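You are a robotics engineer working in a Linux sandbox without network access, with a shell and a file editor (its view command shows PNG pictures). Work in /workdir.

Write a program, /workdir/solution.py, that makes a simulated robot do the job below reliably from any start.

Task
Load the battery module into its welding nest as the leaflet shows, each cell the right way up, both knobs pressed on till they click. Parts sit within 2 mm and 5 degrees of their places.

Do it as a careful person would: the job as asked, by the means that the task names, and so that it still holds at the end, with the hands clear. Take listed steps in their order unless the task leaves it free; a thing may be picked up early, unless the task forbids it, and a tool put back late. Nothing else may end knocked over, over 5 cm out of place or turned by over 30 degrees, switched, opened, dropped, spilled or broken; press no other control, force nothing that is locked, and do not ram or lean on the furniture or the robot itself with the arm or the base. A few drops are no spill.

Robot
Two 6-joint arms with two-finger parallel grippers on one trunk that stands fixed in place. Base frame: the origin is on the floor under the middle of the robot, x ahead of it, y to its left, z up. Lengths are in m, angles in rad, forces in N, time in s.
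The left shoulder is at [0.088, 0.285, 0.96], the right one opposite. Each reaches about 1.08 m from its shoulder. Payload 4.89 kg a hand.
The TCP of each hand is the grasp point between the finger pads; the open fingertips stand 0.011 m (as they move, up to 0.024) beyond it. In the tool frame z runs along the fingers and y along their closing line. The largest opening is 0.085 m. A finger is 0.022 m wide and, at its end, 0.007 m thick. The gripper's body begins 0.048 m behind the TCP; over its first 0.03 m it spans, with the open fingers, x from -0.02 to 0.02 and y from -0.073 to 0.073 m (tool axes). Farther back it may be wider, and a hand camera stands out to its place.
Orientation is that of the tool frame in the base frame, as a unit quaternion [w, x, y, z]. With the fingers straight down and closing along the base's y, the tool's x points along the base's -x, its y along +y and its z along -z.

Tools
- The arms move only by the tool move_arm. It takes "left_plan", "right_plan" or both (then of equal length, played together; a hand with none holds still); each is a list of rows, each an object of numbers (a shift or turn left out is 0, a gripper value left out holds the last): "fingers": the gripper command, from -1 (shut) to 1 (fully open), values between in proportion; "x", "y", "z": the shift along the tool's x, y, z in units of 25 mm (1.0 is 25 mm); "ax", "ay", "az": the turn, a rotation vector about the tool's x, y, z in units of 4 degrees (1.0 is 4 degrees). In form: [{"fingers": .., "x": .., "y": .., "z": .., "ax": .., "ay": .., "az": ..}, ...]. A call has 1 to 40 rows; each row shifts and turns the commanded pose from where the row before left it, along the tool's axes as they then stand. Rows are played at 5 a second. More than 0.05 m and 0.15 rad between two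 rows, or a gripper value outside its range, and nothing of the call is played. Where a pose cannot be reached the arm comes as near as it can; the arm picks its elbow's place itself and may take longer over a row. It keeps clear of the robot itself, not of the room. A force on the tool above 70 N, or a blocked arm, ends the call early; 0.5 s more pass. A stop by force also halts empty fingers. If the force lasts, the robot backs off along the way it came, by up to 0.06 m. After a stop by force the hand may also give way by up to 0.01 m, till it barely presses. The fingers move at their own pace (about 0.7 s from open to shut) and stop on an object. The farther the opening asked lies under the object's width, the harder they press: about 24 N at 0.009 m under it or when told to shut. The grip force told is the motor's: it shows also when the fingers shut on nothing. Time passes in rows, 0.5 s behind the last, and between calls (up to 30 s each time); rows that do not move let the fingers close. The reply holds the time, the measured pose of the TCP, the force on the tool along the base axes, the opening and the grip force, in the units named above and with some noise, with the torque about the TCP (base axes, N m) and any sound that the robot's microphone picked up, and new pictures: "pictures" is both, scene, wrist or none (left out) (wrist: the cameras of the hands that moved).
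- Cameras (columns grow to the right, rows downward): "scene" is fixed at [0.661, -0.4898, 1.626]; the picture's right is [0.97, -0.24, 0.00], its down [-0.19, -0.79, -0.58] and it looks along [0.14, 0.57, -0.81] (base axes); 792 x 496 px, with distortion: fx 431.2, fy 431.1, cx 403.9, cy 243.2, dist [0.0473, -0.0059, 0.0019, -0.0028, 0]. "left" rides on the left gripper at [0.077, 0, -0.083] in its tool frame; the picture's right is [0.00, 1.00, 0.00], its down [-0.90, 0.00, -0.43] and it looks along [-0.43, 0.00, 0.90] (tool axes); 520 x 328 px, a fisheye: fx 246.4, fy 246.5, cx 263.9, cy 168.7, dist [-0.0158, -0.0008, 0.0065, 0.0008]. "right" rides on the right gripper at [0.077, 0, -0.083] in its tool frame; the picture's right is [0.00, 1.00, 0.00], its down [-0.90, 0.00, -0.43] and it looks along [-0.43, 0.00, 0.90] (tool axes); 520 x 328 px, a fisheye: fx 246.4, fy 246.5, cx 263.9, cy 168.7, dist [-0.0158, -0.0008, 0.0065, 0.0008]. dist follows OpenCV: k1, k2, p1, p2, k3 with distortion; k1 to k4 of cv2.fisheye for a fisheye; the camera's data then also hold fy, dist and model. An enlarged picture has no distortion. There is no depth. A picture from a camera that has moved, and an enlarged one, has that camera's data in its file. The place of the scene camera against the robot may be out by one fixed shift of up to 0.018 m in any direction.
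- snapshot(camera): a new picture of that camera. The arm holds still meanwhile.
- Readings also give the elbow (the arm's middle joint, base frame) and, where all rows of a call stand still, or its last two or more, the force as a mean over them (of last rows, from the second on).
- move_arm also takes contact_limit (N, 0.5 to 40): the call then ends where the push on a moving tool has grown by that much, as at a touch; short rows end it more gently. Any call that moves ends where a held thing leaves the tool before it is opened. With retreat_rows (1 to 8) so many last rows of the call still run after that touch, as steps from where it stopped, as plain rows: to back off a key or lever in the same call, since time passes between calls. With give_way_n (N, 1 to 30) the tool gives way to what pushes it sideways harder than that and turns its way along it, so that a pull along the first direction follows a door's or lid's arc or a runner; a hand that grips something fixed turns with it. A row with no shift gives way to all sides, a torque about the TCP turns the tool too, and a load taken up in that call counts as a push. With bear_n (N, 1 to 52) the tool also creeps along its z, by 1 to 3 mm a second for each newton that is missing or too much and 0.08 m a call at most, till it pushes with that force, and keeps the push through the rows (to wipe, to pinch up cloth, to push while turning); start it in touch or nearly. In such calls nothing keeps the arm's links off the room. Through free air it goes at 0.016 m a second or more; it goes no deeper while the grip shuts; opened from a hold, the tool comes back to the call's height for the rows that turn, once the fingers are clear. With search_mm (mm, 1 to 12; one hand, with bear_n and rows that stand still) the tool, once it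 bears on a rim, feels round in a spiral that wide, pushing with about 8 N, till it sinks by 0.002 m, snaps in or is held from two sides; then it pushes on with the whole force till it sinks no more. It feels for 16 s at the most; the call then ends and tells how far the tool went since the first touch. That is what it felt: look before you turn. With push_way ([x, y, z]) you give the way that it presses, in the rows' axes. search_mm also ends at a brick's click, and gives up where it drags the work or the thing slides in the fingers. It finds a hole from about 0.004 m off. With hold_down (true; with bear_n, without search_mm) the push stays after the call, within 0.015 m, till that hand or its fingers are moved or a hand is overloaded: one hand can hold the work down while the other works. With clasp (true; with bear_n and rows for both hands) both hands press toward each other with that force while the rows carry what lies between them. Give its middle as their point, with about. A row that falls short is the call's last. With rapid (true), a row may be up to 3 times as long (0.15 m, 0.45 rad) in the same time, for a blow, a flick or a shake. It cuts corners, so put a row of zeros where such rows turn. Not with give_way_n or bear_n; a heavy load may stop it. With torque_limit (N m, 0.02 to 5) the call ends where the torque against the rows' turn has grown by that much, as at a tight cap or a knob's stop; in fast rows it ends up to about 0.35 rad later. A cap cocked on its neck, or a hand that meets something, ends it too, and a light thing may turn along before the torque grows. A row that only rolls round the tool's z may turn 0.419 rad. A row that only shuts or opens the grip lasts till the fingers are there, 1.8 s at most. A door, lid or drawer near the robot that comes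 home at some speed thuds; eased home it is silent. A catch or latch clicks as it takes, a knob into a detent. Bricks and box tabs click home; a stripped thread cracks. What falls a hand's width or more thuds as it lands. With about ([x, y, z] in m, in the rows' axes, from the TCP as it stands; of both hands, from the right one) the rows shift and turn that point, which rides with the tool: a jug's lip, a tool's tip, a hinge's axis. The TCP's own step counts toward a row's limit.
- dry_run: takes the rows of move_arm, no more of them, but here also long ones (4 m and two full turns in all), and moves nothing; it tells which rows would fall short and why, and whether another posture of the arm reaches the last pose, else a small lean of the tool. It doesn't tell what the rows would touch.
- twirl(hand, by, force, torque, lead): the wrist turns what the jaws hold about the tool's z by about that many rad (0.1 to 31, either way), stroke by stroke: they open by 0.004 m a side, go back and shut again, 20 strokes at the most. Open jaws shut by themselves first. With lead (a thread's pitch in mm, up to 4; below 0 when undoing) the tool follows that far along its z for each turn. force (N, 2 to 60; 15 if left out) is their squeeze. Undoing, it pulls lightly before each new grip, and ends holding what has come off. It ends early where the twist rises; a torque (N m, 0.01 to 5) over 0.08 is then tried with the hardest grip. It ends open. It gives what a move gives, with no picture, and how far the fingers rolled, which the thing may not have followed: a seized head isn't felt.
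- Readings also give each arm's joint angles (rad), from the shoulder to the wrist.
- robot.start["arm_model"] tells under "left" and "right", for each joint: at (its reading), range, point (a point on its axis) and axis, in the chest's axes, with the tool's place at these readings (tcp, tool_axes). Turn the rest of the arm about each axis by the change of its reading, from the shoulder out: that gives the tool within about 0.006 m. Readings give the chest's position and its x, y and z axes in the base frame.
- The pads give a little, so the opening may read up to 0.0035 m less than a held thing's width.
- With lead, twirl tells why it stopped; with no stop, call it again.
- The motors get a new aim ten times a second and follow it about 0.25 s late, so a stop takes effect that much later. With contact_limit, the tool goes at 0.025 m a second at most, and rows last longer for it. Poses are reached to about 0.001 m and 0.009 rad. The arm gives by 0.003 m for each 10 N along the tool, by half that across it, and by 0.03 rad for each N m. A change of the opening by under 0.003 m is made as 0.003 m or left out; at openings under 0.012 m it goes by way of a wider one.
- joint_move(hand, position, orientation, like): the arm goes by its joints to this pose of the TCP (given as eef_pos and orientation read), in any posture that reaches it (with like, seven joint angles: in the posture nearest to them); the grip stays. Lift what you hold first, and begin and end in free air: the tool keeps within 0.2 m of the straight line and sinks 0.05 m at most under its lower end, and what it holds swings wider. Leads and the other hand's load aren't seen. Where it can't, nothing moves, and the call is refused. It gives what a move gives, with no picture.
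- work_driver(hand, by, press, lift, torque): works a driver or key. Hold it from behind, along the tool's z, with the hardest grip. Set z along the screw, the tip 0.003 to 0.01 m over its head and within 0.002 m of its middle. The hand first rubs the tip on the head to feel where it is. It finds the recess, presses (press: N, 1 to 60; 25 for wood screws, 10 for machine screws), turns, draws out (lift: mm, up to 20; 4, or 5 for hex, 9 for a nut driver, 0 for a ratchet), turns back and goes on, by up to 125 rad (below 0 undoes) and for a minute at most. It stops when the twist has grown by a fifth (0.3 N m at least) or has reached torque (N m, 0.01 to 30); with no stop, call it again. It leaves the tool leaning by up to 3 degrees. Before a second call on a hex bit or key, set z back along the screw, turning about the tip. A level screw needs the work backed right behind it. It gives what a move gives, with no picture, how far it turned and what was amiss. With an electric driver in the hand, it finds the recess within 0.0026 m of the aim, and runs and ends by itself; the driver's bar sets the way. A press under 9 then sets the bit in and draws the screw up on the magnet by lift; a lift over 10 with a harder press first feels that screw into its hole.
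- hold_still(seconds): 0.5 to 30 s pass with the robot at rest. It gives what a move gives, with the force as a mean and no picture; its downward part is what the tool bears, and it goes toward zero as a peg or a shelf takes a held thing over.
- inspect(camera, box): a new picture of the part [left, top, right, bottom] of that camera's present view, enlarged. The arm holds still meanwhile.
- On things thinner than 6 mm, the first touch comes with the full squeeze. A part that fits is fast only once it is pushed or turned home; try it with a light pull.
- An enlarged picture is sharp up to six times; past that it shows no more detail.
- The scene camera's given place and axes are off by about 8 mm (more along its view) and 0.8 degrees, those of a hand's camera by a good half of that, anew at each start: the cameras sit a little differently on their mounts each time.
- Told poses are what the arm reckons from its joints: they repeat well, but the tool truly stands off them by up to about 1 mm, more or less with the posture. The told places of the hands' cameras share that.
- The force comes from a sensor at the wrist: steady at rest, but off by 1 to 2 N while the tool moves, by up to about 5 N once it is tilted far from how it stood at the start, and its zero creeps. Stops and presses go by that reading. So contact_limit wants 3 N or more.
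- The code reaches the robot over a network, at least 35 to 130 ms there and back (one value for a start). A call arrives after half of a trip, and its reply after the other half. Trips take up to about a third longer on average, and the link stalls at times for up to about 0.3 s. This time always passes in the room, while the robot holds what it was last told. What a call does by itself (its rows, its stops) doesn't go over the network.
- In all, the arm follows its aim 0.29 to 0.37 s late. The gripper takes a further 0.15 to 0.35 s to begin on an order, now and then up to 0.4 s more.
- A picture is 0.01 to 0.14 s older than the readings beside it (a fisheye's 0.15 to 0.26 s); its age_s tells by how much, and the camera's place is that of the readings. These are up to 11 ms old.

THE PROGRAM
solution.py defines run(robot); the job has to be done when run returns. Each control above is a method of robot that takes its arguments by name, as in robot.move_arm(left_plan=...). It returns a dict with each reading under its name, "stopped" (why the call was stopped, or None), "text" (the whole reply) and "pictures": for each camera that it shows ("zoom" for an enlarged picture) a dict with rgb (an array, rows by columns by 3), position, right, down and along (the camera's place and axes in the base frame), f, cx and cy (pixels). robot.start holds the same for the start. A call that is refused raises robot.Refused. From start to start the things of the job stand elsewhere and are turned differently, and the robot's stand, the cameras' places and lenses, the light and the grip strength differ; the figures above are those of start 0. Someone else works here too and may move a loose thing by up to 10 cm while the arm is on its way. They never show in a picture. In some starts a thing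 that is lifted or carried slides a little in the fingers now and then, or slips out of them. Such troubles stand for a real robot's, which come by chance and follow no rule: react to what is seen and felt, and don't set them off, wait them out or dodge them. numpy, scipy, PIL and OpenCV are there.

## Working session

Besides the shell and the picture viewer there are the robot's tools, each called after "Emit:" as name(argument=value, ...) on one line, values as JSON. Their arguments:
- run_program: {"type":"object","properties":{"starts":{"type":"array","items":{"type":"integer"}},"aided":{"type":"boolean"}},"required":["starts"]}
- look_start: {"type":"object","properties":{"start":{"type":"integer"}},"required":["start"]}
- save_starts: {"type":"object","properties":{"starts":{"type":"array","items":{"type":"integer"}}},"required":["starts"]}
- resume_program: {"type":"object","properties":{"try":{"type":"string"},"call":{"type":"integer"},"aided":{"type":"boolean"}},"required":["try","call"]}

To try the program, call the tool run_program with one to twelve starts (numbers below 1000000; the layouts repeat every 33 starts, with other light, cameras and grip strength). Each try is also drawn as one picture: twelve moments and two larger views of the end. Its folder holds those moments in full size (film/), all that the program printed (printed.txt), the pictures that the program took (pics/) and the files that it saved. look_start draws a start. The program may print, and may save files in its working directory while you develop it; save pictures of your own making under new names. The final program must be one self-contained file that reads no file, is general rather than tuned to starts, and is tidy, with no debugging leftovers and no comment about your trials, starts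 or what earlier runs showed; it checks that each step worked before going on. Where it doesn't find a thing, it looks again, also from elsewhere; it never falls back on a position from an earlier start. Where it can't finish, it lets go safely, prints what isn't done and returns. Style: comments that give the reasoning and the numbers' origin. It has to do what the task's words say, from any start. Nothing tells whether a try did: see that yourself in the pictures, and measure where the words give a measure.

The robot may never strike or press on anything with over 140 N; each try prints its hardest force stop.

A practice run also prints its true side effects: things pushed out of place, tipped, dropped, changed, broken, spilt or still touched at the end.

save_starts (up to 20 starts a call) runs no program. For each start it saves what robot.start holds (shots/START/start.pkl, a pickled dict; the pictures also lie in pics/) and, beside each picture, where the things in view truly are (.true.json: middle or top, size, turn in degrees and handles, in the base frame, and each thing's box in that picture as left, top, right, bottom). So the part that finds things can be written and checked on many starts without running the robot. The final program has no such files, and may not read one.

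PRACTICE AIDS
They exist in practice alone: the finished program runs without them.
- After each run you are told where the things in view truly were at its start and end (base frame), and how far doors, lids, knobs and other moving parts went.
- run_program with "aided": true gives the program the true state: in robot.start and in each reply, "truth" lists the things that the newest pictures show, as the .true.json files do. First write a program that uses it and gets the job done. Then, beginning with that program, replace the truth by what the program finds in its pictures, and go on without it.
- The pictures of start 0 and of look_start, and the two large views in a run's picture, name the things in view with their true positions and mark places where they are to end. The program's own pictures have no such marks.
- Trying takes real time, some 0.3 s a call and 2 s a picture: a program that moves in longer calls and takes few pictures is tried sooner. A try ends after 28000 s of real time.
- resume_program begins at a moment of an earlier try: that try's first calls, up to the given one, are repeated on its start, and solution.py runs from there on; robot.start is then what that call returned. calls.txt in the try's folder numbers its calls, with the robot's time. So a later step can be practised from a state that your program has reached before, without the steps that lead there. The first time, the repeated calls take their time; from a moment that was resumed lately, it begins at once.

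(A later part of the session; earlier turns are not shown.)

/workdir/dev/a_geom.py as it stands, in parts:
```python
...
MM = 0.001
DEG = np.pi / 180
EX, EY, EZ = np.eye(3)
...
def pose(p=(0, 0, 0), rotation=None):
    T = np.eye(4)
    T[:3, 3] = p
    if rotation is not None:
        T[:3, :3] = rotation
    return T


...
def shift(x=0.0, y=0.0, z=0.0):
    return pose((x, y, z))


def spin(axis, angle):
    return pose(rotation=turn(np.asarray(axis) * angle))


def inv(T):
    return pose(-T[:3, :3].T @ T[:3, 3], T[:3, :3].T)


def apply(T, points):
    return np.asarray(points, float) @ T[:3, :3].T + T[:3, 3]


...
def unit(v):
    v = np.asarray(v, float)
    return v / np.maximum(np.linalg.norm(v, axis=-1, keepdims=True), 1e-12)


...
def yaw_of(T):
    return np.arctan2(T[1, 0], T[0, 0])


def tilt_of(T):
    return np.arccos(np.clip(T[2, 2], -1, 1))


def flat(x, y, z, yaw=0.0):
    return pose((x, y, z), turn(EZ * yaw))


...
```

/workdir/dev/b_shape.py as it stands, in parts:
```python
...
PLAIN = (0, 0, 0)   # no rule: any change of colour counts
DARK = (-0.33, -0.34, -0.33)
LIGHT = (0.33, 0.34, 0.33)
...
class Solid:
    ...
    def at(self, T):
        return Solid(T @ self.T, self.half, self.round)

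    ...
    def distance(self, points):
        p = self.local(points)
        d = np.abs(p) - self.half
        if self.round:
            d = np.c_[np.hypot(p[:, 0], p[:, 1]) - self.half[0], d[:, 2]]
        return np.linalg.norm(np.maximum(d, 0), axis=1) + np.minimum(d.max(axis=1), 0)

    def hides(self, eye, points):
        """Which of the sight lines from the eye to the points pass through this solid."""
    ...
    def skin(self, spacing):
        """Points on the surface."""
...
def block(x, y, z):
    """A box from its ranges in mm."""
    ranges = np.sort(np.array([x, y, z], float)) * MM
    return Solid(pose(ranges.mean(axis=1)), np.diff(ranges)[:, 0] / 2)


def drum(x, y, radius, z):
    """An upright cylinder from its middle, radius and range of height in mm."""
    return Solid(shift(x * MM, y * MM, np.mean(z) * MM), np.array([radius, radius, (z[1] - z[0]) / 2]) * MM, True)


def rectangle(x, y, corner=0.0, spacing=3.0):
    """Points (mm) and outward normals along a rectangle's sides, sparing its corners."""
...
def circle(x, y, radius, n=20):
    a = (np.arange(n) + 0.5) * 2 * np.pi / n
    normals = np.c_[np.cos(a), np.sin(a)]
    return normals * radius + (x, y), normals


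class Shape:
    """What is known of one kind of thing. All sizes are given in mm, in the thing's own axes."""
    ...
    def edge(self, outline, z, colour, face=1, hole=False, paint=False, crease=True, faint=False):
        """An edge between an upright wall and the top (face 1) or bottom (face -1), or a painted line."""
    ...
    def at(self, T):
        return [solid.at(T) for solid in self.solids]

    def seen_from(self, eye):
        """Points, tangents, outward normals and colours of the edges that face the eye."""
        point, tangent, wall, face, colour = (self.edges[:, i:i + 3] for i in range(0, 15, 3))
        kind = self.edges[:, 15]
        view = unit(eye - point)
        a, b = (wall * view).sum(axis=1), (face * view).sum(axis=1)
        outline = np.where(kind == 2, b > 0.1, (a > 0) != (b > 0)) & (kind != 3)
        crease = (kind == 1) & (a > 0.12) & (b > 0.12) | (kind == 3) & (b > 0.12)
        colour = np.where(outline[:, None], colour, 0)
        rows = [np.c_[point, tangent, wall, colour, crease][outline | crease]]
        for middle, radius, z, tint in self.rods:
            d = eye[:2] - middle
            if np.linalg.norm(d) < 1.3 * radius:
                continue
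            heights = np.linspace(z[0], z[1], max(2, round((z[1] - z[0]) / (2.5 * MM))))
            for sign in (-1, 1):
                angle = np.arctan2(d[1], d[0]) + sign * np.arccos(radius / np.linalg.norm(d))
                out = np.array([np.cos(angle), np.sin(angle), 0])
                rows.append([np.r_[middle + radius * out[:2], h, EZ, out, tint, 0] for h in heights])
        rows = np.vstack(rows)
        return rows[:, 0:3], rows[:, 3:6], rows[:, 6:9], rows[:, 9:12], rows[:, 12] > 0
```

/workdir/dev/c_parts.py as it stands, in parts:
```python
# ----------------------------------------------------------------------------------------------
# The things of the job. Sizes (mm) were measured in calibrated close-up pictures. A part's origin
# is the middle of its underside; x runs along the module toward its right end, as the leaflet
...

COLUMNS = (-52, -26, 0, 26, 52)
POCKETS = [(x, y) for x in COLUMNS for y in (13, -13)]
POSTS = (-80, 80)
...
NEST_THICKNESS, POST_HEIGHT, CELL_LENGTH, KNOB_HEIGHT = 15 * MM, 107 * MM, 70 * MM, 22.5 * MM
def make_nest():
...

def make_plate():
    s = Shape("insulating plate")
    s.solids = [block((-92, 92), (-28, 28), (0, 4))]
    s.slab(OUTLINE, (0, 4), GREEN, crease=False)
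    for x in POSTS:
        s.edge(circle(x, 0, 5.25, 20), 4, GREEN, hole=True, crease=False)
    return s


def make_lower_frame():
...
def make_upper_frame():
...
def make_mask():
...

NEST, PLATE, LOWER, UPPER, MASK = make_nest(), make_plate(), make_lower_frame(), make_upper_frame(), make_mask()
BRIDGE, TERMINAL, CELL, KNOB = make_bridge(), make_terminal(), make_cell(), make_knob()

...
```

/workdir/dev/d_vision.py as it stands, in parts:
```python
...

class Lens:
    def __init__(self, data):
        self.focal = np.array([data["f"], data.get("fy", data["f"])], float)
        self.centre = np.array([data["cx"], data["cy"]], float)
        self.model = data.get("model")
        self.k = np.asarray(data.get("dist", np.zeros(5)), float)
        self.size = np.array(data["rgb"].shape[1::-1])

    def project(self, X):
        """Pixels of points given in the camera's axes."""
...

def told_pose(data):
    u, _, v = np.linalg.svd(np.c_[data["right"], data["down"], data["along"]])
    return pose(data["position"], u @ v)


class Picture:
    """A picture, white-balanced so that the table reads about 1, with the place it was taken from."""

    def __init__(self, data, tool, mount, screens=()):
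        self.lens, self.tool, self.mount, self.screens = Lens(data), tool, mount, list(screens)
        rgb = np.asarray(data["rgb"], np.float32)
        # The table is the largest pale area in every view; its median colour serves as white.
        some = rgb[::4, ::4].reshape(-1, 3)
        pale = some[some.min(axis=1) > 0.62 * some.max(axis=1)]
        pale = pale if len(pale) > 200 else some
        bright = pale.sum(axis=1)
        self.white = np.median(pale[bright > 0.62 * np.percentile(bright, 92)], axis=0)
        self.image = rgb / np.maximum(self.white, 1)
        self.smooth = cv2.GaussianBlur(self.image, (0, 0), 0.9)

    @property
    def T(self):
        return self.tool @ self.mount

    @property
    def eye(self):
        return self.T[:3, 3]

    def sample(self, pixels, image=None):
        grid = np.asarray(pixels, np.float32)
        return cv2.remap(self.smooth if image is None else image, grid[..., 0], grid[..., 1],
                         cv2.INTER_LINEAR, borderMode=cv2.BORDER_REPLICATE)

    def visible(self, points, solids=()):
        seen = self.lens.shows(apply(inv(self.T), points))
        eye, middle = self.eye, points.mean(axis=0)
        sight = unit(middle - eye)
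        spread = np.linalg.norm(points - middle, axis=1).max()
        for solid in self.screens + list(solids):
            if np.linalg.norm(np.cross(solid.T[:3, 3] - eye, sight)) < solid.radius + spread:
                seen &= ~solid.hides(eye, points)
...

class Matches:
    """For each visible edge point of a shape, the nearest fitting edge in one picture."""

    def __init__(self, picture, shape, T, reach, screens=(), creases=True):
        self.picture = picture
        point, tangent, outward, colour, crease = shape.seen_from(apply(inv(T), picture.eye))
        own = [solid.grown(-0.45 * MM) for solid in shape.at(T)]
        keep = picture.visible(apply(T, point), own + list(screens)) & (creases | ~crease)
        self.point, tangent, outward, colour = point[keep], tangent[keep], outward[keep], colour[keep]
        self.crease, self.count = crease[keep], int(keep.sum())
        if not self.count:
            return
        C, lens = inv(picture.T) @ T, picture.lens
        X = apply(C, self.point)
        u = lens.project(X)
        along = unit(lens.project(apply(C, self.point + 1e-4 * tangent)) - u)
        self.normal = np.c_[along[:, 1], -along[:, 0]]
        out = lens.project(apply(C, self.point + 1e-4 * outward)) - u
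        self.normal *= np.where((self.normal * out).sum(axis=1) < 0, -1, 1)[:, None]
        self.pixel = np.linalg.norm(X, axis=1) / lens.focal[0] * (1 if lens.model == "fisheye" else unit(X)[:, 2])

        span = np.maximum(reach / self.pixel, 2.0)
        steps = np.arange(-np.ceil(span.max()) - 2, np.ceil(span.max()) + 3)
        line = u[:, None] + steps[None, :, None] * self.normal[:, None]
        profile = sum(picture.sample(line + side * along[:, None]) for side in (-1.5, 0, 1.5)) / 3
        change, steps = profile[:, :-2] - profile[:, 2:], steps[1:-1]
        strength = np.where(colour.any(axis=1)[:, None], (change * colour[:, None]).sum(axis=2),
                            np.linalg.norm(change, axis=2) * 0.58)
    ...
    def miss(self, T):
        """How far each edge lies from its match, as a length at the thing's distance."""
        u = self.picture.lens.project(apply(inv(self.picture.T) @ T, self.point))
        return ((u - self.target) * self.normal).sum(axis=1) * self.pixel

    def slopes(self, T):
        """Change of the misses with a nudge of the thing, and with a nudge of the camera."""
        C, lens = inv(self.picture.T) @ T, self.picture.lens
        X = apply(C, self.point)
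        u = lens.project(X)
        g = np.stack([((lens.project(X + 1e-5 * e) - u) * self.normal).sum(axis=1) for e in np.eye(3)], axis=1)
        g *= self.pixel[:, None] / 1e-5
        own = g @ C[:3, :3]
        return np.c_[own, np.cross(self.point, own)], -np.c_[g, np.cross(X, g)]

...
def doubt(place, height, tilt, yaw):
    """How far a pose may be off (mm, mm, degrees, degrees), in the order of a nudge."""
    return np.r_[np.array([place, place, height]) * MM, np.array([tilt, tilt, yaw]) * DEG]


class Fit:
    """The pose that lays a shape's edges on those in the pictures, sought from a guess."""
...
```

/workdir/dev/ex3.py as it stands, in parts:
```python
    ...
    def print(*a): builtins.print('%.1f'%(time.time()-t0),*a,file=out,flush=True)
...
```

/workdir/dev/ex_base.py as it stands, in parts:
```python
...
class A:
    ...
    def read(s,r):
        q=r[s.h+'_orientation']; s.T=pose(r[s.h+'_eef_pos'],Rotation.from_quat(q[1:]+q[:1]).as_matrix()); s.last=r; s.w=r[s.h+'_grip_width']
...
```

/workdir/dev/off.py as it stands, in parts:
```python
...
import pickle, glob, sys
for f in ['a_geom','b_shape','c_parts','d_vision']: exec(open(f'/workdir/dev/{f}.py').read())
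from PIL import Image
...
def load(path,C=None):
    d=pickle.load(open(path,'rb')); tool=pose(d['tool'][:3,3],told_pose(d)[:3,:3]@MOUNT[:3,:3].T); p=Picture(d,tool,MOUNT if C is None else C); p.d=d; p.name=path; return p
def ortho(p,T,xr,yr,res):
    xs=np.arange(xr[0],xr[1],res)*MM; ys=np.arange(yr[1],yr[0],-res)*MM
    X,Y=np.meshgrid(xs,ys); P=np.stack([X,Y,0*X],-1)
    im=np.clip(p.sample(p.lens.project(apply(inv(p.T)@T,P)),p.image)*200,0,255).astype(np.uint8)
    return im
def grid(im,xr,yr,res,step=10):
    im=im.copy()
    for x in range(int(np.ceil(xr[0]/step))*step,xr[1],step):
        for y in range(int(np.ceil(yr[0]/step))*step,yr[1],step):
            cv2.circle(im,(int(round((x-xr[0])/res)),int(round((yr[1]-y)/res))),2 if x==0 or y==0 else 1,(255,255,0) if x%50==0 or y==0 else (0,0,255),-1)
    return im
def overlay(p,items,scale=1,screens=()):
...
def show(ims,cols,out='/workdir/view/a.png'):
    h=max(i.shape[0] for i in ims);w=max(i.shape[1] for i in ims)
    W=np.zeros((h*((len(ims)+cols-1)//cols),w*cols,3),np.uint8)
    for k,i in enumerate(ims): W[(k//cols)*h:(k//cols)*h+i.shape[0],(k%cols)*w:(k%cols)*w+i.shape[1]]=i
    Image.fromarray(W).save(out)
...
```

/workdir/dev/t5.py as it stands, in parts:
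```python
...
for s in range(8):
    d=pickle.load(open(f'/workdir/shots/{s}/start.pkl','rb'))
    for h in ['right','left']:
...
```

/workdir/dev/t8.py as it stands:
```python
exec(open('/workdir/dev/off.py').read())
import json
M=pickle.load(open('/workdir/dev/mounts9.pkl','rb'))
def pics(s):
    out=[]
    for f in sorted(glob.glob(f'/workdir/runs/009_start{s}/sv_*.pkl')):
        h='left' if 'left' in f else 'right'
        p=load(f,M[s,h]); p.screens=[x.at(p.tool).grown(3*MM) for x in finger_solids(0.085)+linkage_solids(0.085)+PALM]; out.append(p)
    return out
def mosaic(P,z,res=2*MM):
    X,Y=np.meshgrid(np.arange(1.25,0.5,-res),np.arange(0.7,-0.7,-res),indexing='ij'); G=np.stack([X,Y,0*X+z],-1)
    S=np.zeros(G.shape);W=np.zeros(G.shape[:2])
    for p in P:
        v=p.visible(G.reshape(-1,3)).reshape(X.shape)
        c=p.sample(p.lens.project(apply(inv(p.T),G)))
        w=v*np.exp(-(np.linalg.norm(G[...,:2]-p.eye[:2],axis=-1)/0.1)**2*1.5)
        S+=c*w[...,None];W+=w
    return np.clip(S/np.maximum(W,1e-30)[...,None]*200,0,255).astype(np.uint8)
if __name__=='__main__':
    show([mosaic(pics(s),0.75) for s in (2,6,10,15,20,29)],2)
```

View /workdir/view/a.png

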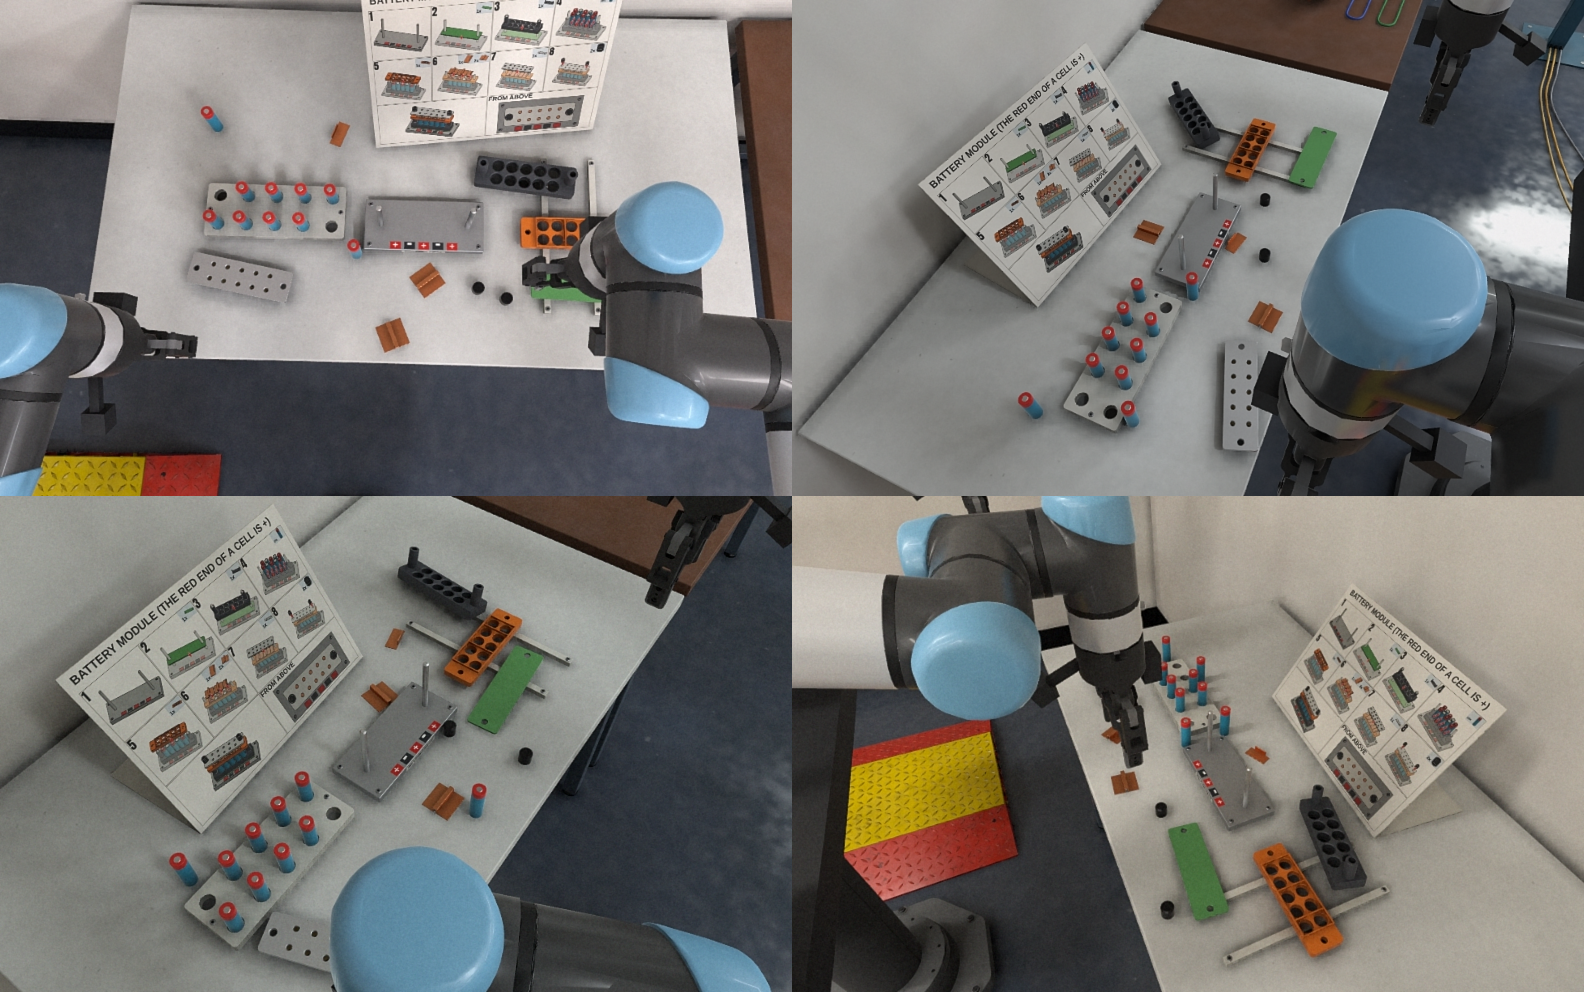

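```bash
cd /workdir; cat > dev/t9.py <<'EOF'
exec(open('/workdir/dev/t8.py').read().replace("if __name__","if 0 and __name__"))
def scene(s):
    d=pickle.load(open(f'/workdir/shots/{s}/start.pkl','rb'))['pictures']['scene']
    return Picture(d,told_pose(d),np.eye(4))
obs={10:[(126,184),(296,44),(371,165),(245,306)],15:[(56,183),(275,8),(363,163),(201,337)],20:[(560,88),(715,212),(583,342),(479,199)]}
S={s:scene(s) for s in obs}
def corners(x,y,yaw,w,h,lean):
    T=flat(x,y,0.74,yaw)@spin(EX,np.pi/2-lean)
    return T,apply(T,[[-w/2,h,0],[w/2,h,0],[w/2,0,0],[-w/2,0,0]])
def res(v):
    r=[]
    for i,s in enumerate(obs):
        P=corners(*v[3+3*i:6+3*i],*v[:3])[1]; r+=list((S[s].lens.project(apply(inv(S[s].T),P))-obs[s]).ravel())
    return r
o=least_squares(res,[.42,.3,.5]+[1,0,-1.57]*3); print(o.x[:2],o.x[2]/DEG,o.x[3:].reshape(3,3),np.abs(o.fun).max())
v=o.x; T=corners(*v[6:9],*v[:3])[0]
ims=[grid(ortho(S[15],T,(-230,230),(-20,320),0.6),(-230,230),(-20,320),0.6,50)]
P=pics(15)
for p in P:
    if p.name.endswith(('right3.pkl','left3.pkl')): ims.append(grid(ortho(p,T,(-230,230),(-20,320),0.6),(-230,230),(-20,320),0.6,50))
show(ims,2)
EOF
python3 dev/t9.py
```

```text
[0.42 0.3 ] 30.84639854269891 [[ 0.99 -0.05 -1.7 ]
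 [ 0.97  0.16 -1.53]
 [ 1.04 -0.27 -1.63]] 2.184922622600766
```

View /workdir/view/a.png

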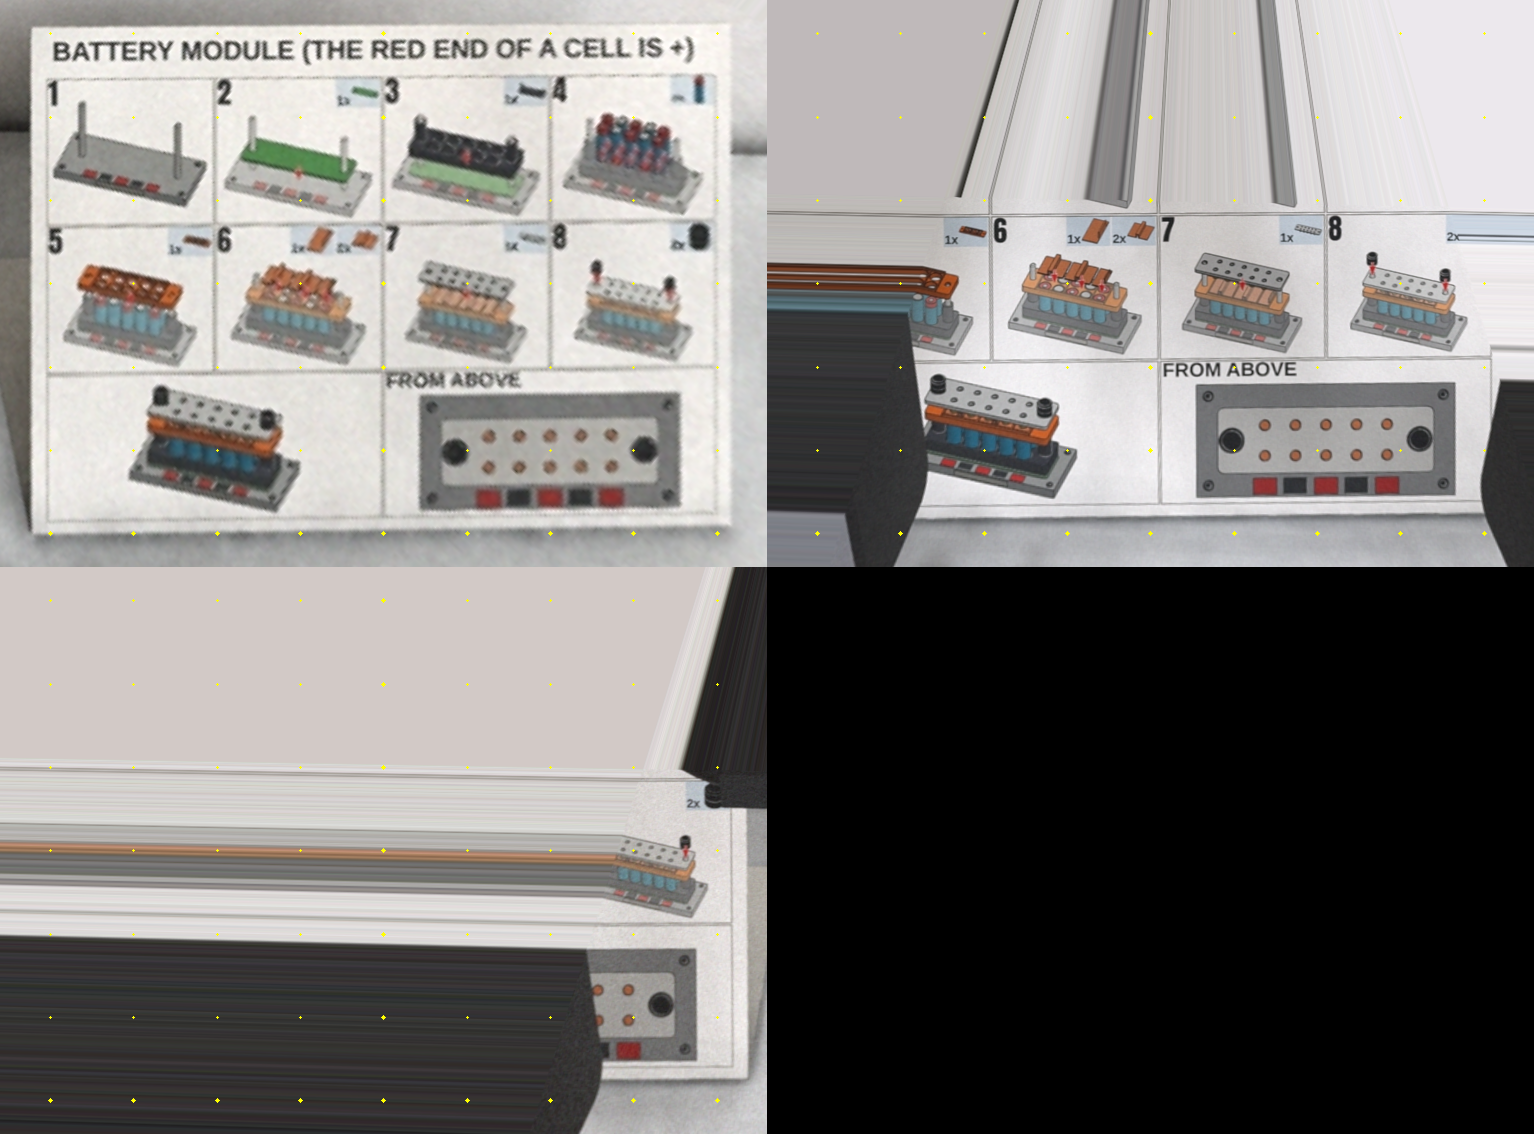

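```bash
cd /workdir; cat > dev/t10.py <<'EOF'
exec(open('/workdir/dev/t9.py').read().split("ims=[grid")[0])
P=pics(15)
best=None
for dx in (-6,0,6):
  for dy in range(-12,13,6):
    f=Fit(NEST,flat(0.835+dx*MM,0.06+dy*MM,0.755,-np.pi/2),P,doubt(10,1,.2,3),8*MM)
    if best is None or f.score>best.score: best=f
N=best.T; print(N[:3,3],yaw_of(N)/DEG,best.score,best.count)
g=lambda p,T,xr,yr,res,st=10: grid(ortho(p,T,xr,yr,res),xr,yr,res,st)
n={p.name.split('sv_')[1][:-4]:p for p in P}
ims=[g(n['left2'],N@shift(z=0.003),(-430,-130),(-60,100),0.4),g(n['left0'],N@shift(z=0.003),(-430,-130),(-60,100),0.4),
 g(n['right2'],N@shift(z=-0.005)@spin(EZ,np.pi/2),(-180,120),(-350,-190),0.4),g(n['right1'],N@shift(z=-0.005)@spin(EZ,np.pi/2),(-120,180),(-350,-190),0.4)]
show(ims,2)
for k in ('left2','left0','right2','right1'): print(k,apply(inv(N),n[k].eye)/MM)
EOF
python3 dev/t10.py
```

```text
[0.42 0.3 ] 30.84639854269891 [[ 0.99 -0.05 -1.7 ]
 [ 0.97  0.16 -1.53]
 [ 1.04 -0.27 -1.63]] 2.184922622600766
[0.83 0.06 0.75] -90.00590772378875 0.5411203814064363 839
left2 [ -83.45 -125.44  411.92]
left0 [-362.99 -124.89  412.51]
right2 [ 201.11 -125.1   417.76]
right1 [480.68 -15.6  379.  ]
```

View /workdir/view/a.png

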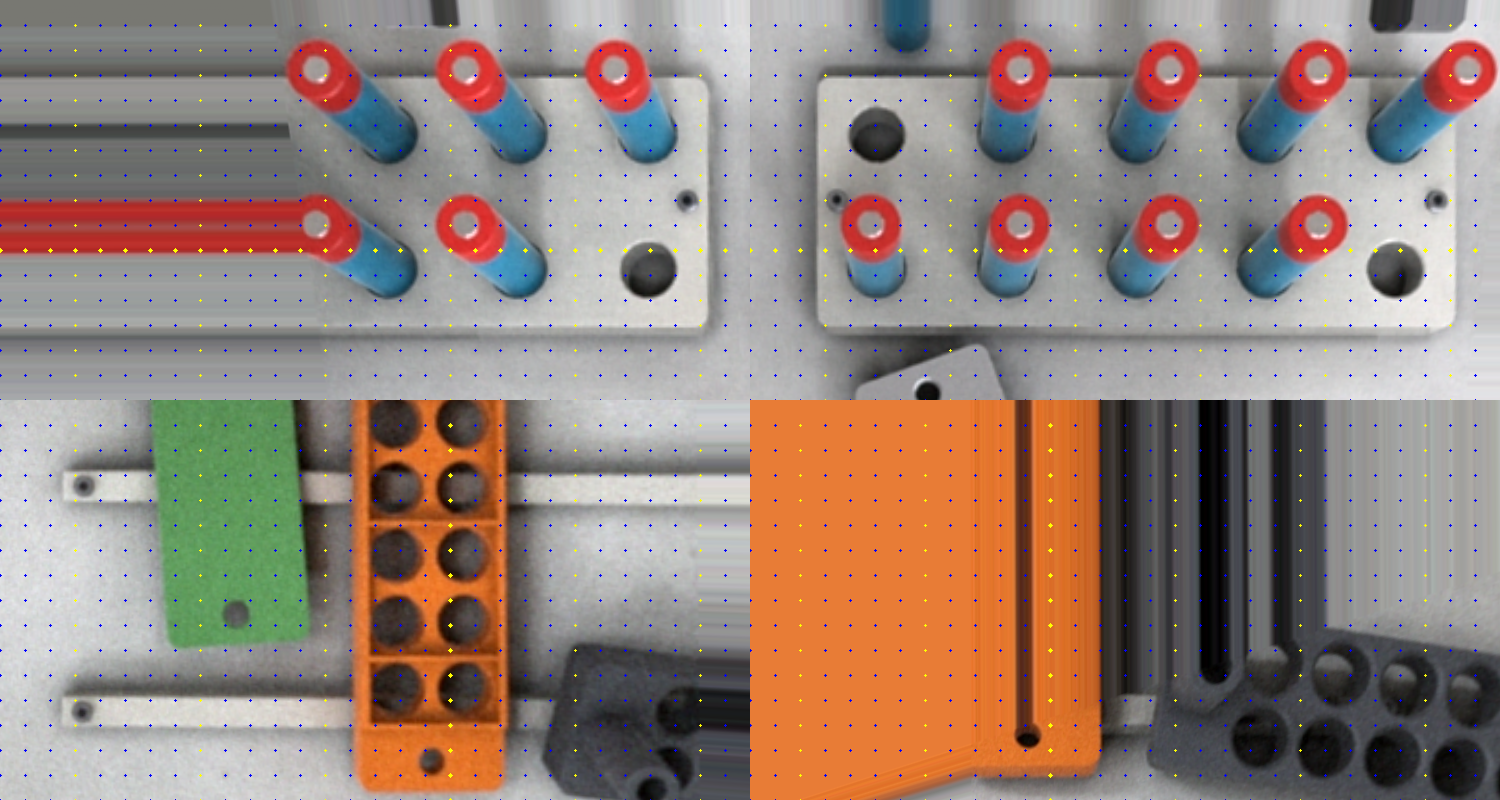

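```bash
cd /workdir; python3 - <<'EOF'
import re
s=open('dev/d_vision.py').read()
a=s.index('class Lens:'); b=s.index('class Matches:')
new='''def told_pose(data):
    u, _, v = np.linalg.svd(np.c_[data["right"], data["down"], data["along"]])
    return pose(data["position"], u @ v)


def ramp(value, low, high):
    return np.clip((value - low) / (high - low), 0, 1)


class Picture:
    """An enlarged picture (it has no distortion), white-balanced so that the table reads about 1."""

    def __init__(self, data, tool, mount, screens=(), white=None):
        self.tool, self.mount, self.screens = tool, mount, list(screens)
        self.focal, self.centre = float(data["f"]), np.array([data["cx"], data["cy"]], float)
        rgb = np.asarray(data["rgb"], np.float32)
        self.size = np.array(rgb.shape[1::-1])
        if white is None:
            # The table is the largest pale area in a wide view; its median colour serves as white.
            some = rgb[::4, ::4].reshape(-1, 3)
            pale = some[some.min(axis=1) > 0.62 * some.max(axis=1)]
            pale = pale if len(pale) > 200 else some
            bright = pale.sum(axis=1)
            white = np.median(pale[bright > 0.62 * np.percentile(bright, 92)], axis=0)
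        self.white = white
        self.image = cv2.GaussianBlur(rgb / np.maximum(white, 1), (0, 0), 0.9)

    @property
    def T(self):
        return self.tool @ self.mount

    @property
    def eye(self):
        return self.T[:3, 3]

    def project(self, X):
        """Pixels of points given in the camera's axes."""
        return X[..., :2] / np.maximum(X[..., 2:], 1e-3) * self.focal + self.centre

    def pixels(self, points):
        return self.project(apply(inv(self.T), points))

    def sample(self, pixels):
        grid = np.asarray(pixels, np.float32)
        return cv2.remap(self.image, grid[..., 0], grid[..., 1], cv2.INTER_LINEAR, borderMode=cv2.BORDER_REPLICATE)

    def colours(self, points):
        return self.sample(self.pixels(points)[None])[0]

    def visible(self, points, solids=()):
        u = self.pixels(points)
        seen = (u > 3).all(axis=1) & (u < self.size - 4).all(axis=1)
        if seen.any():
            eye, middle = self.eye, points.mean(axis=0)
            solids = self.screens + list(solids)
            spread = np.linalg.norm(points - middle, axis=1).max()
            centres = np.reshape([solid.T[:3, 3] for solid in solids], (-1, 3))
            for solid, aside in zip(solids, np.linalg.norm(np.cross(centres - eye, unit(middle - eye)), axis=1)):
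                if aside < solid.radius + spread:
                    seen &= ~solid.hides(eye, points)
        return seen

    def free(self, solids, level):
        """Mask of the pixels that see down to this height past the hand and the given solids."""
        mask = np.ones(self.image.shape[:2], np.uint8)
        for solid in self.screens + list(solids):
            points = solid.skin(0.01)
            X = apply(inv(self.T), points[points[:, 2] > level])
            X = X[X[:, 2] > 0.01]
            if len(X) > 2:
                cv2.fillConvexPoly(mask, cv2.convexHull(self.project(X).astype(np.int32)), 0)
        return mask.astype(np.float32)


'''
s=s[:a]+new+s[b:]
s=s.replace('''        C, lens = inv(picture.T) @ T, picture.lens
''','''        C = inv(picture.T) @ T
''').replace('''        C, lens = inv(self.picture.T) @ T, self.picture.lens
''','''        C, picture = inv(self.picture.T) @ T, self.picture
''').replace('self.picture.lens.project','self.picture.project').replace('lens.project','picture.project')
s=s.replace('''np.linalg.norm(X, axis=1) / lens.focal[0] * (1 if lens.model == "fisheye" else unit(X)[:, 2])''','X[:, 2] / picture.focal')
open('dev/d_vision.py','w').write(s)

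s=open('dev/off.py').read()
s=s.replace("p.sample(p.lens.project(apply(inv(p.T)@T,P)),p.image)","p.sample(p.project(apply(inv(p.T)@T,P)))").replace('p.lens.project','p.project')
s=s.replace("'c_parts','d_vision']","'c_parts','d_vision','e_finding']")
open('dev/off.py','w').write(s)

s=open('dev/c_parts.py').read()
s=s.replace('''def make_plate():''','''def make_leaflet():
    s = Shape("leaflet")   # an A3 board; its origin is the middle of its lower edge, and z points out of the print
    s.solids = [block((-210, 210), (0, 297), (-3, 0))]
    s.edge(rectangle((21.5, 176.5), (13, 81), 2, 5), 0, DARK, paint=True)   # the drawing "from above"
    for x in COLUMNS:
        s.edge(rectangle((99 + 0.712 * x - 7, 99 + 0.712 * x + 7), (15, 25), 1, 2.5), 0, PLAIN, paint=True)
    return s


def make_tray():
    s = Shape("cell tray")
    s.solids = [block((-128, 128), (-50, 50), (0, 18))]
    s.edge(rectangle((-128, 128), (-50, 50), 5, 5), 18, LIGHT, crease=False)
    for x in (-120, 120):
        s.edge(circle(x, 0, 4.6, 10), 18, PLAIN, paint=True)
    return s


def make_rails():
    s = Shape("rails")
    for y in (-45, 45):
        s.solids.append(block((-150, 150), (y - 6, y + 6), (0, 10)))
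        s.edge(rectangle((-150, 150), (y - 6, y + 6), 1, 5), 10, LIGHT, crease=False)
    return s


def make_plate():''')
s=s.replace('''NEST, PLATE, LOWER, UPPER, MASK = make_nest(), make_plate(), make_lower_frame(), make_upper_frame(), make_mask()
''','''NEST, LEAFLET, TRAY, RAILS = make_nest(), make_leaflet(), make_tray(), make_rails()
PLATE, LOWER, UPPER, MASK = make_plate(), make_lower_frame(), make_upper_frame(), make_mask()
''')
s=s.replace('COLUMNS = (-52','TABLE = 0.74   # height of the table top\nCOLUMNS = (-52')
open('dev/c_parts.py','w').write(s)
EOF
cat > dev/e_finding.py <<'EOF'


# ----------------------------------------------------------------------------------------------
# Finding things: a colour pattern on a chart of the table proposes places, the edges confirm them.
# ----------------------------------------------------------------------------------------------

def tints(colours):
    """How surely (0 to 1) each colour is one of the job's. Shares of the sum don't mind shadows."""
    r, g, b = np.moveaxis(colours / (colours.sum(axis=-1, keepdims=True) + 0.1), -1, 0)
    red = ramp(r + b - 2 * g, 0.18, 0.32) * ramp(r - b, 0.1, 0.2)
    return {"red": red, "warm": ramp(r - b, 0.1, 0.22) * (1 - red), "green": ramp(2 * g - r - b, 0.12, 0.28),
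            "blue": ramp(b - r, 0.12, 0.24), "dark": ramp(colours.max(axis=-1), 0.58, 0.42),
            "black": ramp(colours.max(axis=-1), 0.34, 0.2)}


def evidence(picture, tint):
    if tint == "shade":   # darker than its surroundings: holes, and the shadow line at the foot of a grey thing
        grey = picture.image.max(axis=2)
        return ramp(1 - grey / (cv2.GaussianBlur(grey, (0, 0), 7) + 0.02), 0.02, 0.2)
    return tints(picture.image)[tint]


def spot(x, y):
    return block(x, y, (-50, 50))


def dot(x, y, radius):
    return drum(x, y, radius, (-50, 50))


class Pattern:
    """How a thing that rests in one way looks from above: spots of a tint, with a rim that lacks it."""

    GRID = 2 * MM

    def __init__(self, shape, tint, level, spots, turns, rest=np.eye(4), spread=(5, 1, 0.3, 5), least=0.6):
        self.shape, self.tint, self.level, self.spots = shape, tint, TABLE + level * MM, spots
        self.turns, self.rest, self.spread, self.least = np.asarray(turns) * DEG, rest, doubt(*spread), least

    def template(self, yaw):
        n = int(max(np.linalg.norm(s.T[:2, 3]) + np.linalg.norm(s.half[:2]) for s in self.spots) / self.GRID) + 4
        x, y = np.meshgrid(*[np.arange(-n, n + 1) * self.GRID] * 2)
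        points = apply(spin(EZ, -yaw), np.c_[x.ravel(), y.ravel(), 0 * x.ravel()])
        d = np.min([s.distance(points) for s in self.spots], axis=0).reshape(x.shape) / self.GRID
        on = np.clip(0.5 - d, 0, 1)
        rim = np.clip(3.5 - d, 0, 1) - on
        return np.float32(on / on.sum() - rim / rim.sum())

    def chart(self, pictures, screens, corner, size):
        """The tint at this pattern's height over the table, blended from the pictures; steep views weigh most."""
        total, weight = np.zeros((2, size[1], size[0]), np.float32)
        x, y = np.meshgrid(*[np.float32(corner[i] + np.arange(size[i]) * self.GRID) for i in (0, 1)])
        plane = np.array([[self.GRID, 0, corner[0]], [0, self.GRID, corner[1]], [0, 0, self.level], [0, 0, 1]])
        for p in pictures:
            H = np.array([[p.focal, 0, p.centre[0]], [0, p.focal, p.centre[1]], [0, 0, 1]]) @ (inv(p.T) @ plane)[:3]
            warp = lambda image: cv2.warpPerspective(image, H, size, flags=cv2.INTER_LINEAR | cv2.WARP_INVERSE_MAP)
            slant = ((x - p.eye[0]) ** 2 + (y - p.eye[1]) ** 2) / (p.eye[2] - self.level) ** 2
            w = warp(p.free(screens, self.level)) / (0.3 + slant) ** 2
            total += w * warp(cv2.blur(evidence(p, self.tint), (3, 3)))
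            weight += w
        return total / (weight + 1e-3)

    def proposals(self, pictures, screens):
        """Poses where the pattern shows, the clearest first."""
        corner, size = (0.52, -0.7), (350, 700)   # all of the table that the arms can reach
        chart = self.chart(pictures, screens, corner, size)
        scores = np.array([cv2.filter2D(chart, -1, self.template(a), borderType=cv2.BORDER_CONSTANT) for a in self.turns])
        best, which = scores.max(axis=0), scores.argmax(axis=0)
        while best.max() > 0.15:
            row, column = np.unravel_index(best.argmax(), best.shape)
            x, y = np.array(corner) + np.array([column, row]) * self.GRID
            yield flat(x, y, TABLE, self.turns[which[row, column]]) @ self.rest
            cv2.circle(best, (int(column), int(row)), 6, 0, -1)

    def confirm(self, guess, pictures, screens):
        """The best fit in the two pictures that show the thing best."""
        points = apply(guess, self.shape.edges[:, :3])
        merit = [p.visible(points, screens).mean() ** 2 / np.linalg.norm(p.eye - guess[:3, 3]) for p in pictures]
        fits = [Fit(self.shape, guess, [pictures[i]], self.spread, reach, screens)
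                for i in np.argsort(merit)[::-1][:2] if merit[i] > 0.2 for reach in (4 * MM, 8 * MM)]
        return max((f for f in fits if f.count > 20), key=lambda f: f.score, default=None)

    def find(self, pictures, screens, wanted, taken=()):
        """Up to so many fits that overlap neither each other nor the solids in taken."""
        found, taken = [], list(taken)
        for guess in itertools.islice(self.proposals(pictures, screens), wanted + 8):
            if len(found) == wanted:
                break
            if inside(self.shape.middle(guess), taken):
                continue
            fit = self.confirm(guess, pictures, screens + taken)
            if fit and fit.score > self.least and not inside(self.shape.middle(fit.T), taken):
                found.append(fit)
                taken += self.shape.at(fit.T)
        return found


def inside(point, solids):
    return any(solid.distance(point[None])[0] < 0 for solid in solids)


def band(x, y):
    """The shadow line around a rectangle."""
    return ([spot(x, (edge, edge + 4 * side)) for edge, side in zip(y, (-1, 1))]
            + [spot((edge, edge + 4 * side), y) for edge, side in zip(x, (-1, 1))])


HALF_TURN, FACING_ROBOT = np.arange(-180, 0, 4), np.arange(-130, -49, 2)
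LONG_PART = [spot((-92, 92), (-28, 28))]
LEANING = (6, 8, 6, 5)   # long parts lie on the table, on the 10 mm rails, or aslant on both
PATTERNS = [
    Pattern(NEST, "red", 15, [spot((x - 10, x + 10), (-7, 7)) for x in COLUMNS[::2]], FACING_ROBOT,
            shift(0, 39 * MM, NEST_THICKNESS), least=0.4),
    Pattern(LEAFLET, "red", 17, [spot((x - 7, x + 7), (-4, 4)) for x in (-37, 0, 37)], FACING_ROBOT,
            shift(-99 * MM, -10 * MM) @ spin(EX, 60 * DEG), (5, 3, 2, 3), least=0.4),
    Pattern(PLATE, "green", 12, LONG_PART, HALF_TURN, shift(z=8 * MM), LEANING),
    Pattern(UPPER, "warm", 20, LONG_PART, HALF_TURN, shift(z=8 * MM), LEANING),
    Pattern(LOWER, "dark", 24, LONG_PART, HALF_TURN, shift(z=6 * MM), LEANING),
    Pattern(CELL, "red", 67, [dot(0, 0, 11)], [0], spread=(5, 1, 1, 1)),
    Pattern(MASK, "shade", 20, [dot(x, y, 4) for x, y in POCKETS + [(x, 0) for x in POSTS]], HALF_TURN, spread=(5, 4, 3, 5)),
    Pattern(BRIDGE, "warm", 2, [spot((-24, 24), (-24, 24))], np.arange(0, 90, 6)),
    Pattern(TERMINAL, "warm", 2, [spot((-11, 11), (-24, 24))], np.arange(0, 180, 6)),
    Pattern(KNOB, "black", 14, [dot(0, 0, 11.5)], [0], spread=(5, 1, 1, 1)),
    Pattern(TRAY, "shade", 16, band((-128, 128), (-50, 50)), FACING_ROBOT, least=0.3),
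    Pattern(RAILS, "shade", 9, band((-150, 150), (39, 51)) + band((-150, 150), (-51, -39)), FACING_ROBOT + 90, least=0.3),
]
EOF
python3 - <<'EOF'
s=open('/workdir/dev/b_shape.py').read()
s=s.replace('''    def seen_from(self, eye):''','''    def middle(self, T):
        return apply(T, self.solids[0].T[:3, 3])

    def seen_from(self, eye):''')
open('/workdir/dev/b_shape.py','w').write(s)
EOF
cat > dev/t11.py <<'EOF'
exec(open('/workdir/dev/t8.py').read().replace("if __name__","if 0 and __name__"))
import time
N={CELL:10,BRIDGE:2,KNOB:2}
for s in map(int,sys.argv[1:]):
    P=pics(s); truth=json.load(open(f'/workdir/shots/{s}/pics/000_scene.true.json')); truth=truth.get('things',truth)
    things=[]; print('start',s)
    for pat in PATTERNS:
        t=time.time(); solids=[x for sh,T in things for x in sh.at(T)]
        screens=[x for sh,T in things if sh in (LEAFLET,UPPER,LOWER,PLATE,MASK,BRIDGE,CELL) for x in sh.at(T)]
        F=pat.find(P,screens,N.get(pat.shape,1),solids); out=[]
        for f in F:
            things.append((pat.shape,f.T)); c=[x for x in truth if x['name']==pat.shape.name]
            top=max(x.T[2,3]+x.half[2] for x in pat.shape.solids); mid=apply(f.T,[0,0,top/2])
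            e=min(c,key=lambda x:np.linalg.norm(mid-x['centre'])) if c else None
            if e and np.linalg.norm(mid-e['centre'])<0.03: out.append('%.2f d%.1f'%(f.score,np.linalg.norm(mid-e['centre'])/MM)+('' if pat.shape in(CELL,) else ' y%.0f t%.0f/%d'%((yaw_of(f.T)/DEG-e['yaw']+90)%180-90,tilt_of(f.T)/DEG,e['tilt'])))
            else: out.append('%.2f @%.3f,%.3f,%.3f y%.1f'%(f.score,*f.T[:3,3],yaw_of(f.T)/DEG))
        print('  ',pat.shape.name,'%.1fs'%(time.time()-t),' | '.join(out))
    pickle.dump([(sh.name,T) for sh,T in things],open(f'/tmp/things{s}.pkl','wb'))
EOF
export OPENBLAS_NUM_THREADS=1; python3 dev/t11.py 2 6 15
```

```text
start 2
   nest 1.1s 0.79 @0.836,-0.042,0.755 y-89.7
   leaflet 1.0s 0.44 @0.564,0.662,0.740 y-89.8
   insulating plate 0.8s 0.99 d2.1 y-0 t1/0
   upper cell frame 1.0s 0.89 d2.8 y-0 t1/0
   lower cell frame 0.9s 0.78 d3.7 y0 t4/4
   battery cell 1.3s 0.77 d2.3 | 0.79 d1.4 | 0.80 d8.9 | 0.66 d1.6 | 0.63 d2.1
   welding mask 1.0s 0.98 d2.7 y0 t0/0
   bridge bus bar 0.6s 0.94 d2.9 y90 t0/0 | 0.97 d1.5 y0 t0/0
   terminal bus bar 0.7s 1.00 @0.936,0.040,0.740 y17.3
   knob 0.6s 0.60 @0.669,-0.300,0.740 y-0.0
   cell tray 1.1s 0.92 @0.856,0.234,0.740 y-89.8
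   rails 1.8s 0.98 @0.831,-0.311,0.740 y-0.2
start 6
   nest 1.1s 0.82 @0.836,-0.141,0.755 y-90.0
   leaflet 0.8s 0.48 @1.015,-0.255,0.741 y-82.6
   insulating plate 0.8s 1.00 d1.1 y0 t0/0
   upper cell frame 1.3s 0.96 d1.1 y-0 t1/0
   lower cell frame 1.4s 
   battery cell 1.4s 0.80 d1.5 | 0.60 d1.2 | 0.63 d1.1 | 0.75 d1.3
   welding mask 1.0s 0.91 @0.730,0.189,0.740 y-100.8
   bridge bus bar 0.5s 0.94 d0.1 y90 t0/0 | 0.99 d0.7 y0 t0/0
   terminal bus bar 0.7s 1.00 d2.2 y0 t0/0
   knob 0.4s 0.68 @0.704,-0.292,0.740 y-0.0 | 0.68 @0.722,-0.241,0.740 y-0.0
   cell tray 1.1s 0.67 @0.855,0.135,0.740 y-90.0
   rails 1.8s 0.92 @0.830,-0.411,0.740 y0.1
start 15
   nest 1.1s 0.77 @0.834,0.059,0.755 y-90.1
   leaflet 1.1s 
   insulating plate 0.8s 1.00 d0.4 y-0 t5/5
   upper cell frame 0.9s 0.87 d1.8 y-1 t2/0
   lower cell frame 1.4s 
   battery cell 1.3s 0.60 d0.8 | 0.87 d0.5 | 0.64 d1.0 | 0.64 d0.8 | 0.64 d0.7 | 0.71 d1.1 | 0.69 d1.1
   welding mask 1.0s 0.88 @0.702,0.391,0.741 y-160.1
   bridge bus bar 0.6s 0.99 d1.6 y-0 t0/0 | 0.97 d1.2 y0 t0/0
   terminal bus bar 0.6s 1.00 d2.1 y-0 t0/0
   knob 0.4s 0.64 @0.776,-0.007,0.740 y-0.0 | 0.71 @0.645,-0.032,0.740 y-0.0
   cell tray 1.1s 0.99 @0.854,0.334,0.740 y-90.1
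   rails 1.7s 0.81 @0.829,-0.211,0.740 y-0.3
```

```bash
cd /workdir; cat > dev/t12.py <<'EOF'
exec(open('/workdir/dev/t8.py').read().replace("if __name__","if 0 and __name__"))
def crop(p,shape,T,size=380,screens=()):
    u=p.pixels(apply(T,shape.edges[:,:3])); c=(u.max(0)+u.min(0))/2; r=max((u.max(0)-u.min(0)).max()/2*1.3,25); sc=size/2/r
    im=overlay(p,[(shape,T)],sc,screens); c=c*sc
    return cv2.getRectSubPix(im,(size,size),tuple(map(float,c)))
if __name__=='__main__':
  ims=[]
  for s in (6,15):
    P=pics(s)
    for sh,n in ((LEAFLET,1),(LOWER,1),(CELL,3),(KNOB,2),(NEST,1)):
        pat=[p for p in PATTERNS if p.shape is sh][0]
        for g in itertools.islice(pat.proposals(P,[]),n):
            f=pat.confirm(g,P,[])
            print(s,sh.name,g[:3,3],f and (round(f.score,2),f.count))
            if f: ims.append(crop(f.sets[0].picture,sh,f.T))
  show(ims,4)
EOF
export OPENBLAS_NUM_THREADS=1; python3 dev/t12.py
```

```text
6 leaflet [ 1.01 -0.26  0.74] (np.float64(0.48), 166)
6 lower cell frame [0.97 0.54 0.75] (np.float64(0.28), 244)
6 battery cell [ 0.78 -0.02  0.74] (np.float64(0.8), 118)
6 battery cell [0.88 0.19 0.74] (np.float64(0.57), 118)
6 battery cell [0.83 0.19 0.74] (np.float64(0.56), 118)
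6 knob [ 0.7  -0.29  0.74] (np.float64(0.68), 78)
6 knob [ 0.72 -0.24  0.74] (np.float64(0.68), 78)
6 nest [ 0.84 -0.14  0.76] (np.float64(0.82), 358)
15 leaflet [0.98 0.15 0.74] (np.float64(0.33), 162)
15 lower cell frame [0.57 0.4  0.75] (np.float64(0.06), 285)
15 battery cell [0.83 0.39 0.74] (np.float64(0.58), 118)
15 battery cell [0.83 0.44 0.74] (np.float64(0.6), 118)
15 battery cell [0.88 0.39 0.74] (np.float64(0.58), 118)
15 knob [ 0.78 -0.01  0.74] (np.float64(0.64), 77)
15 knob [ 0.65 -0.03  0.74] (np.float64(0.71), 78)
15 nest [0.84 0.06 0.76] (np.float64(0.77), 371)
```

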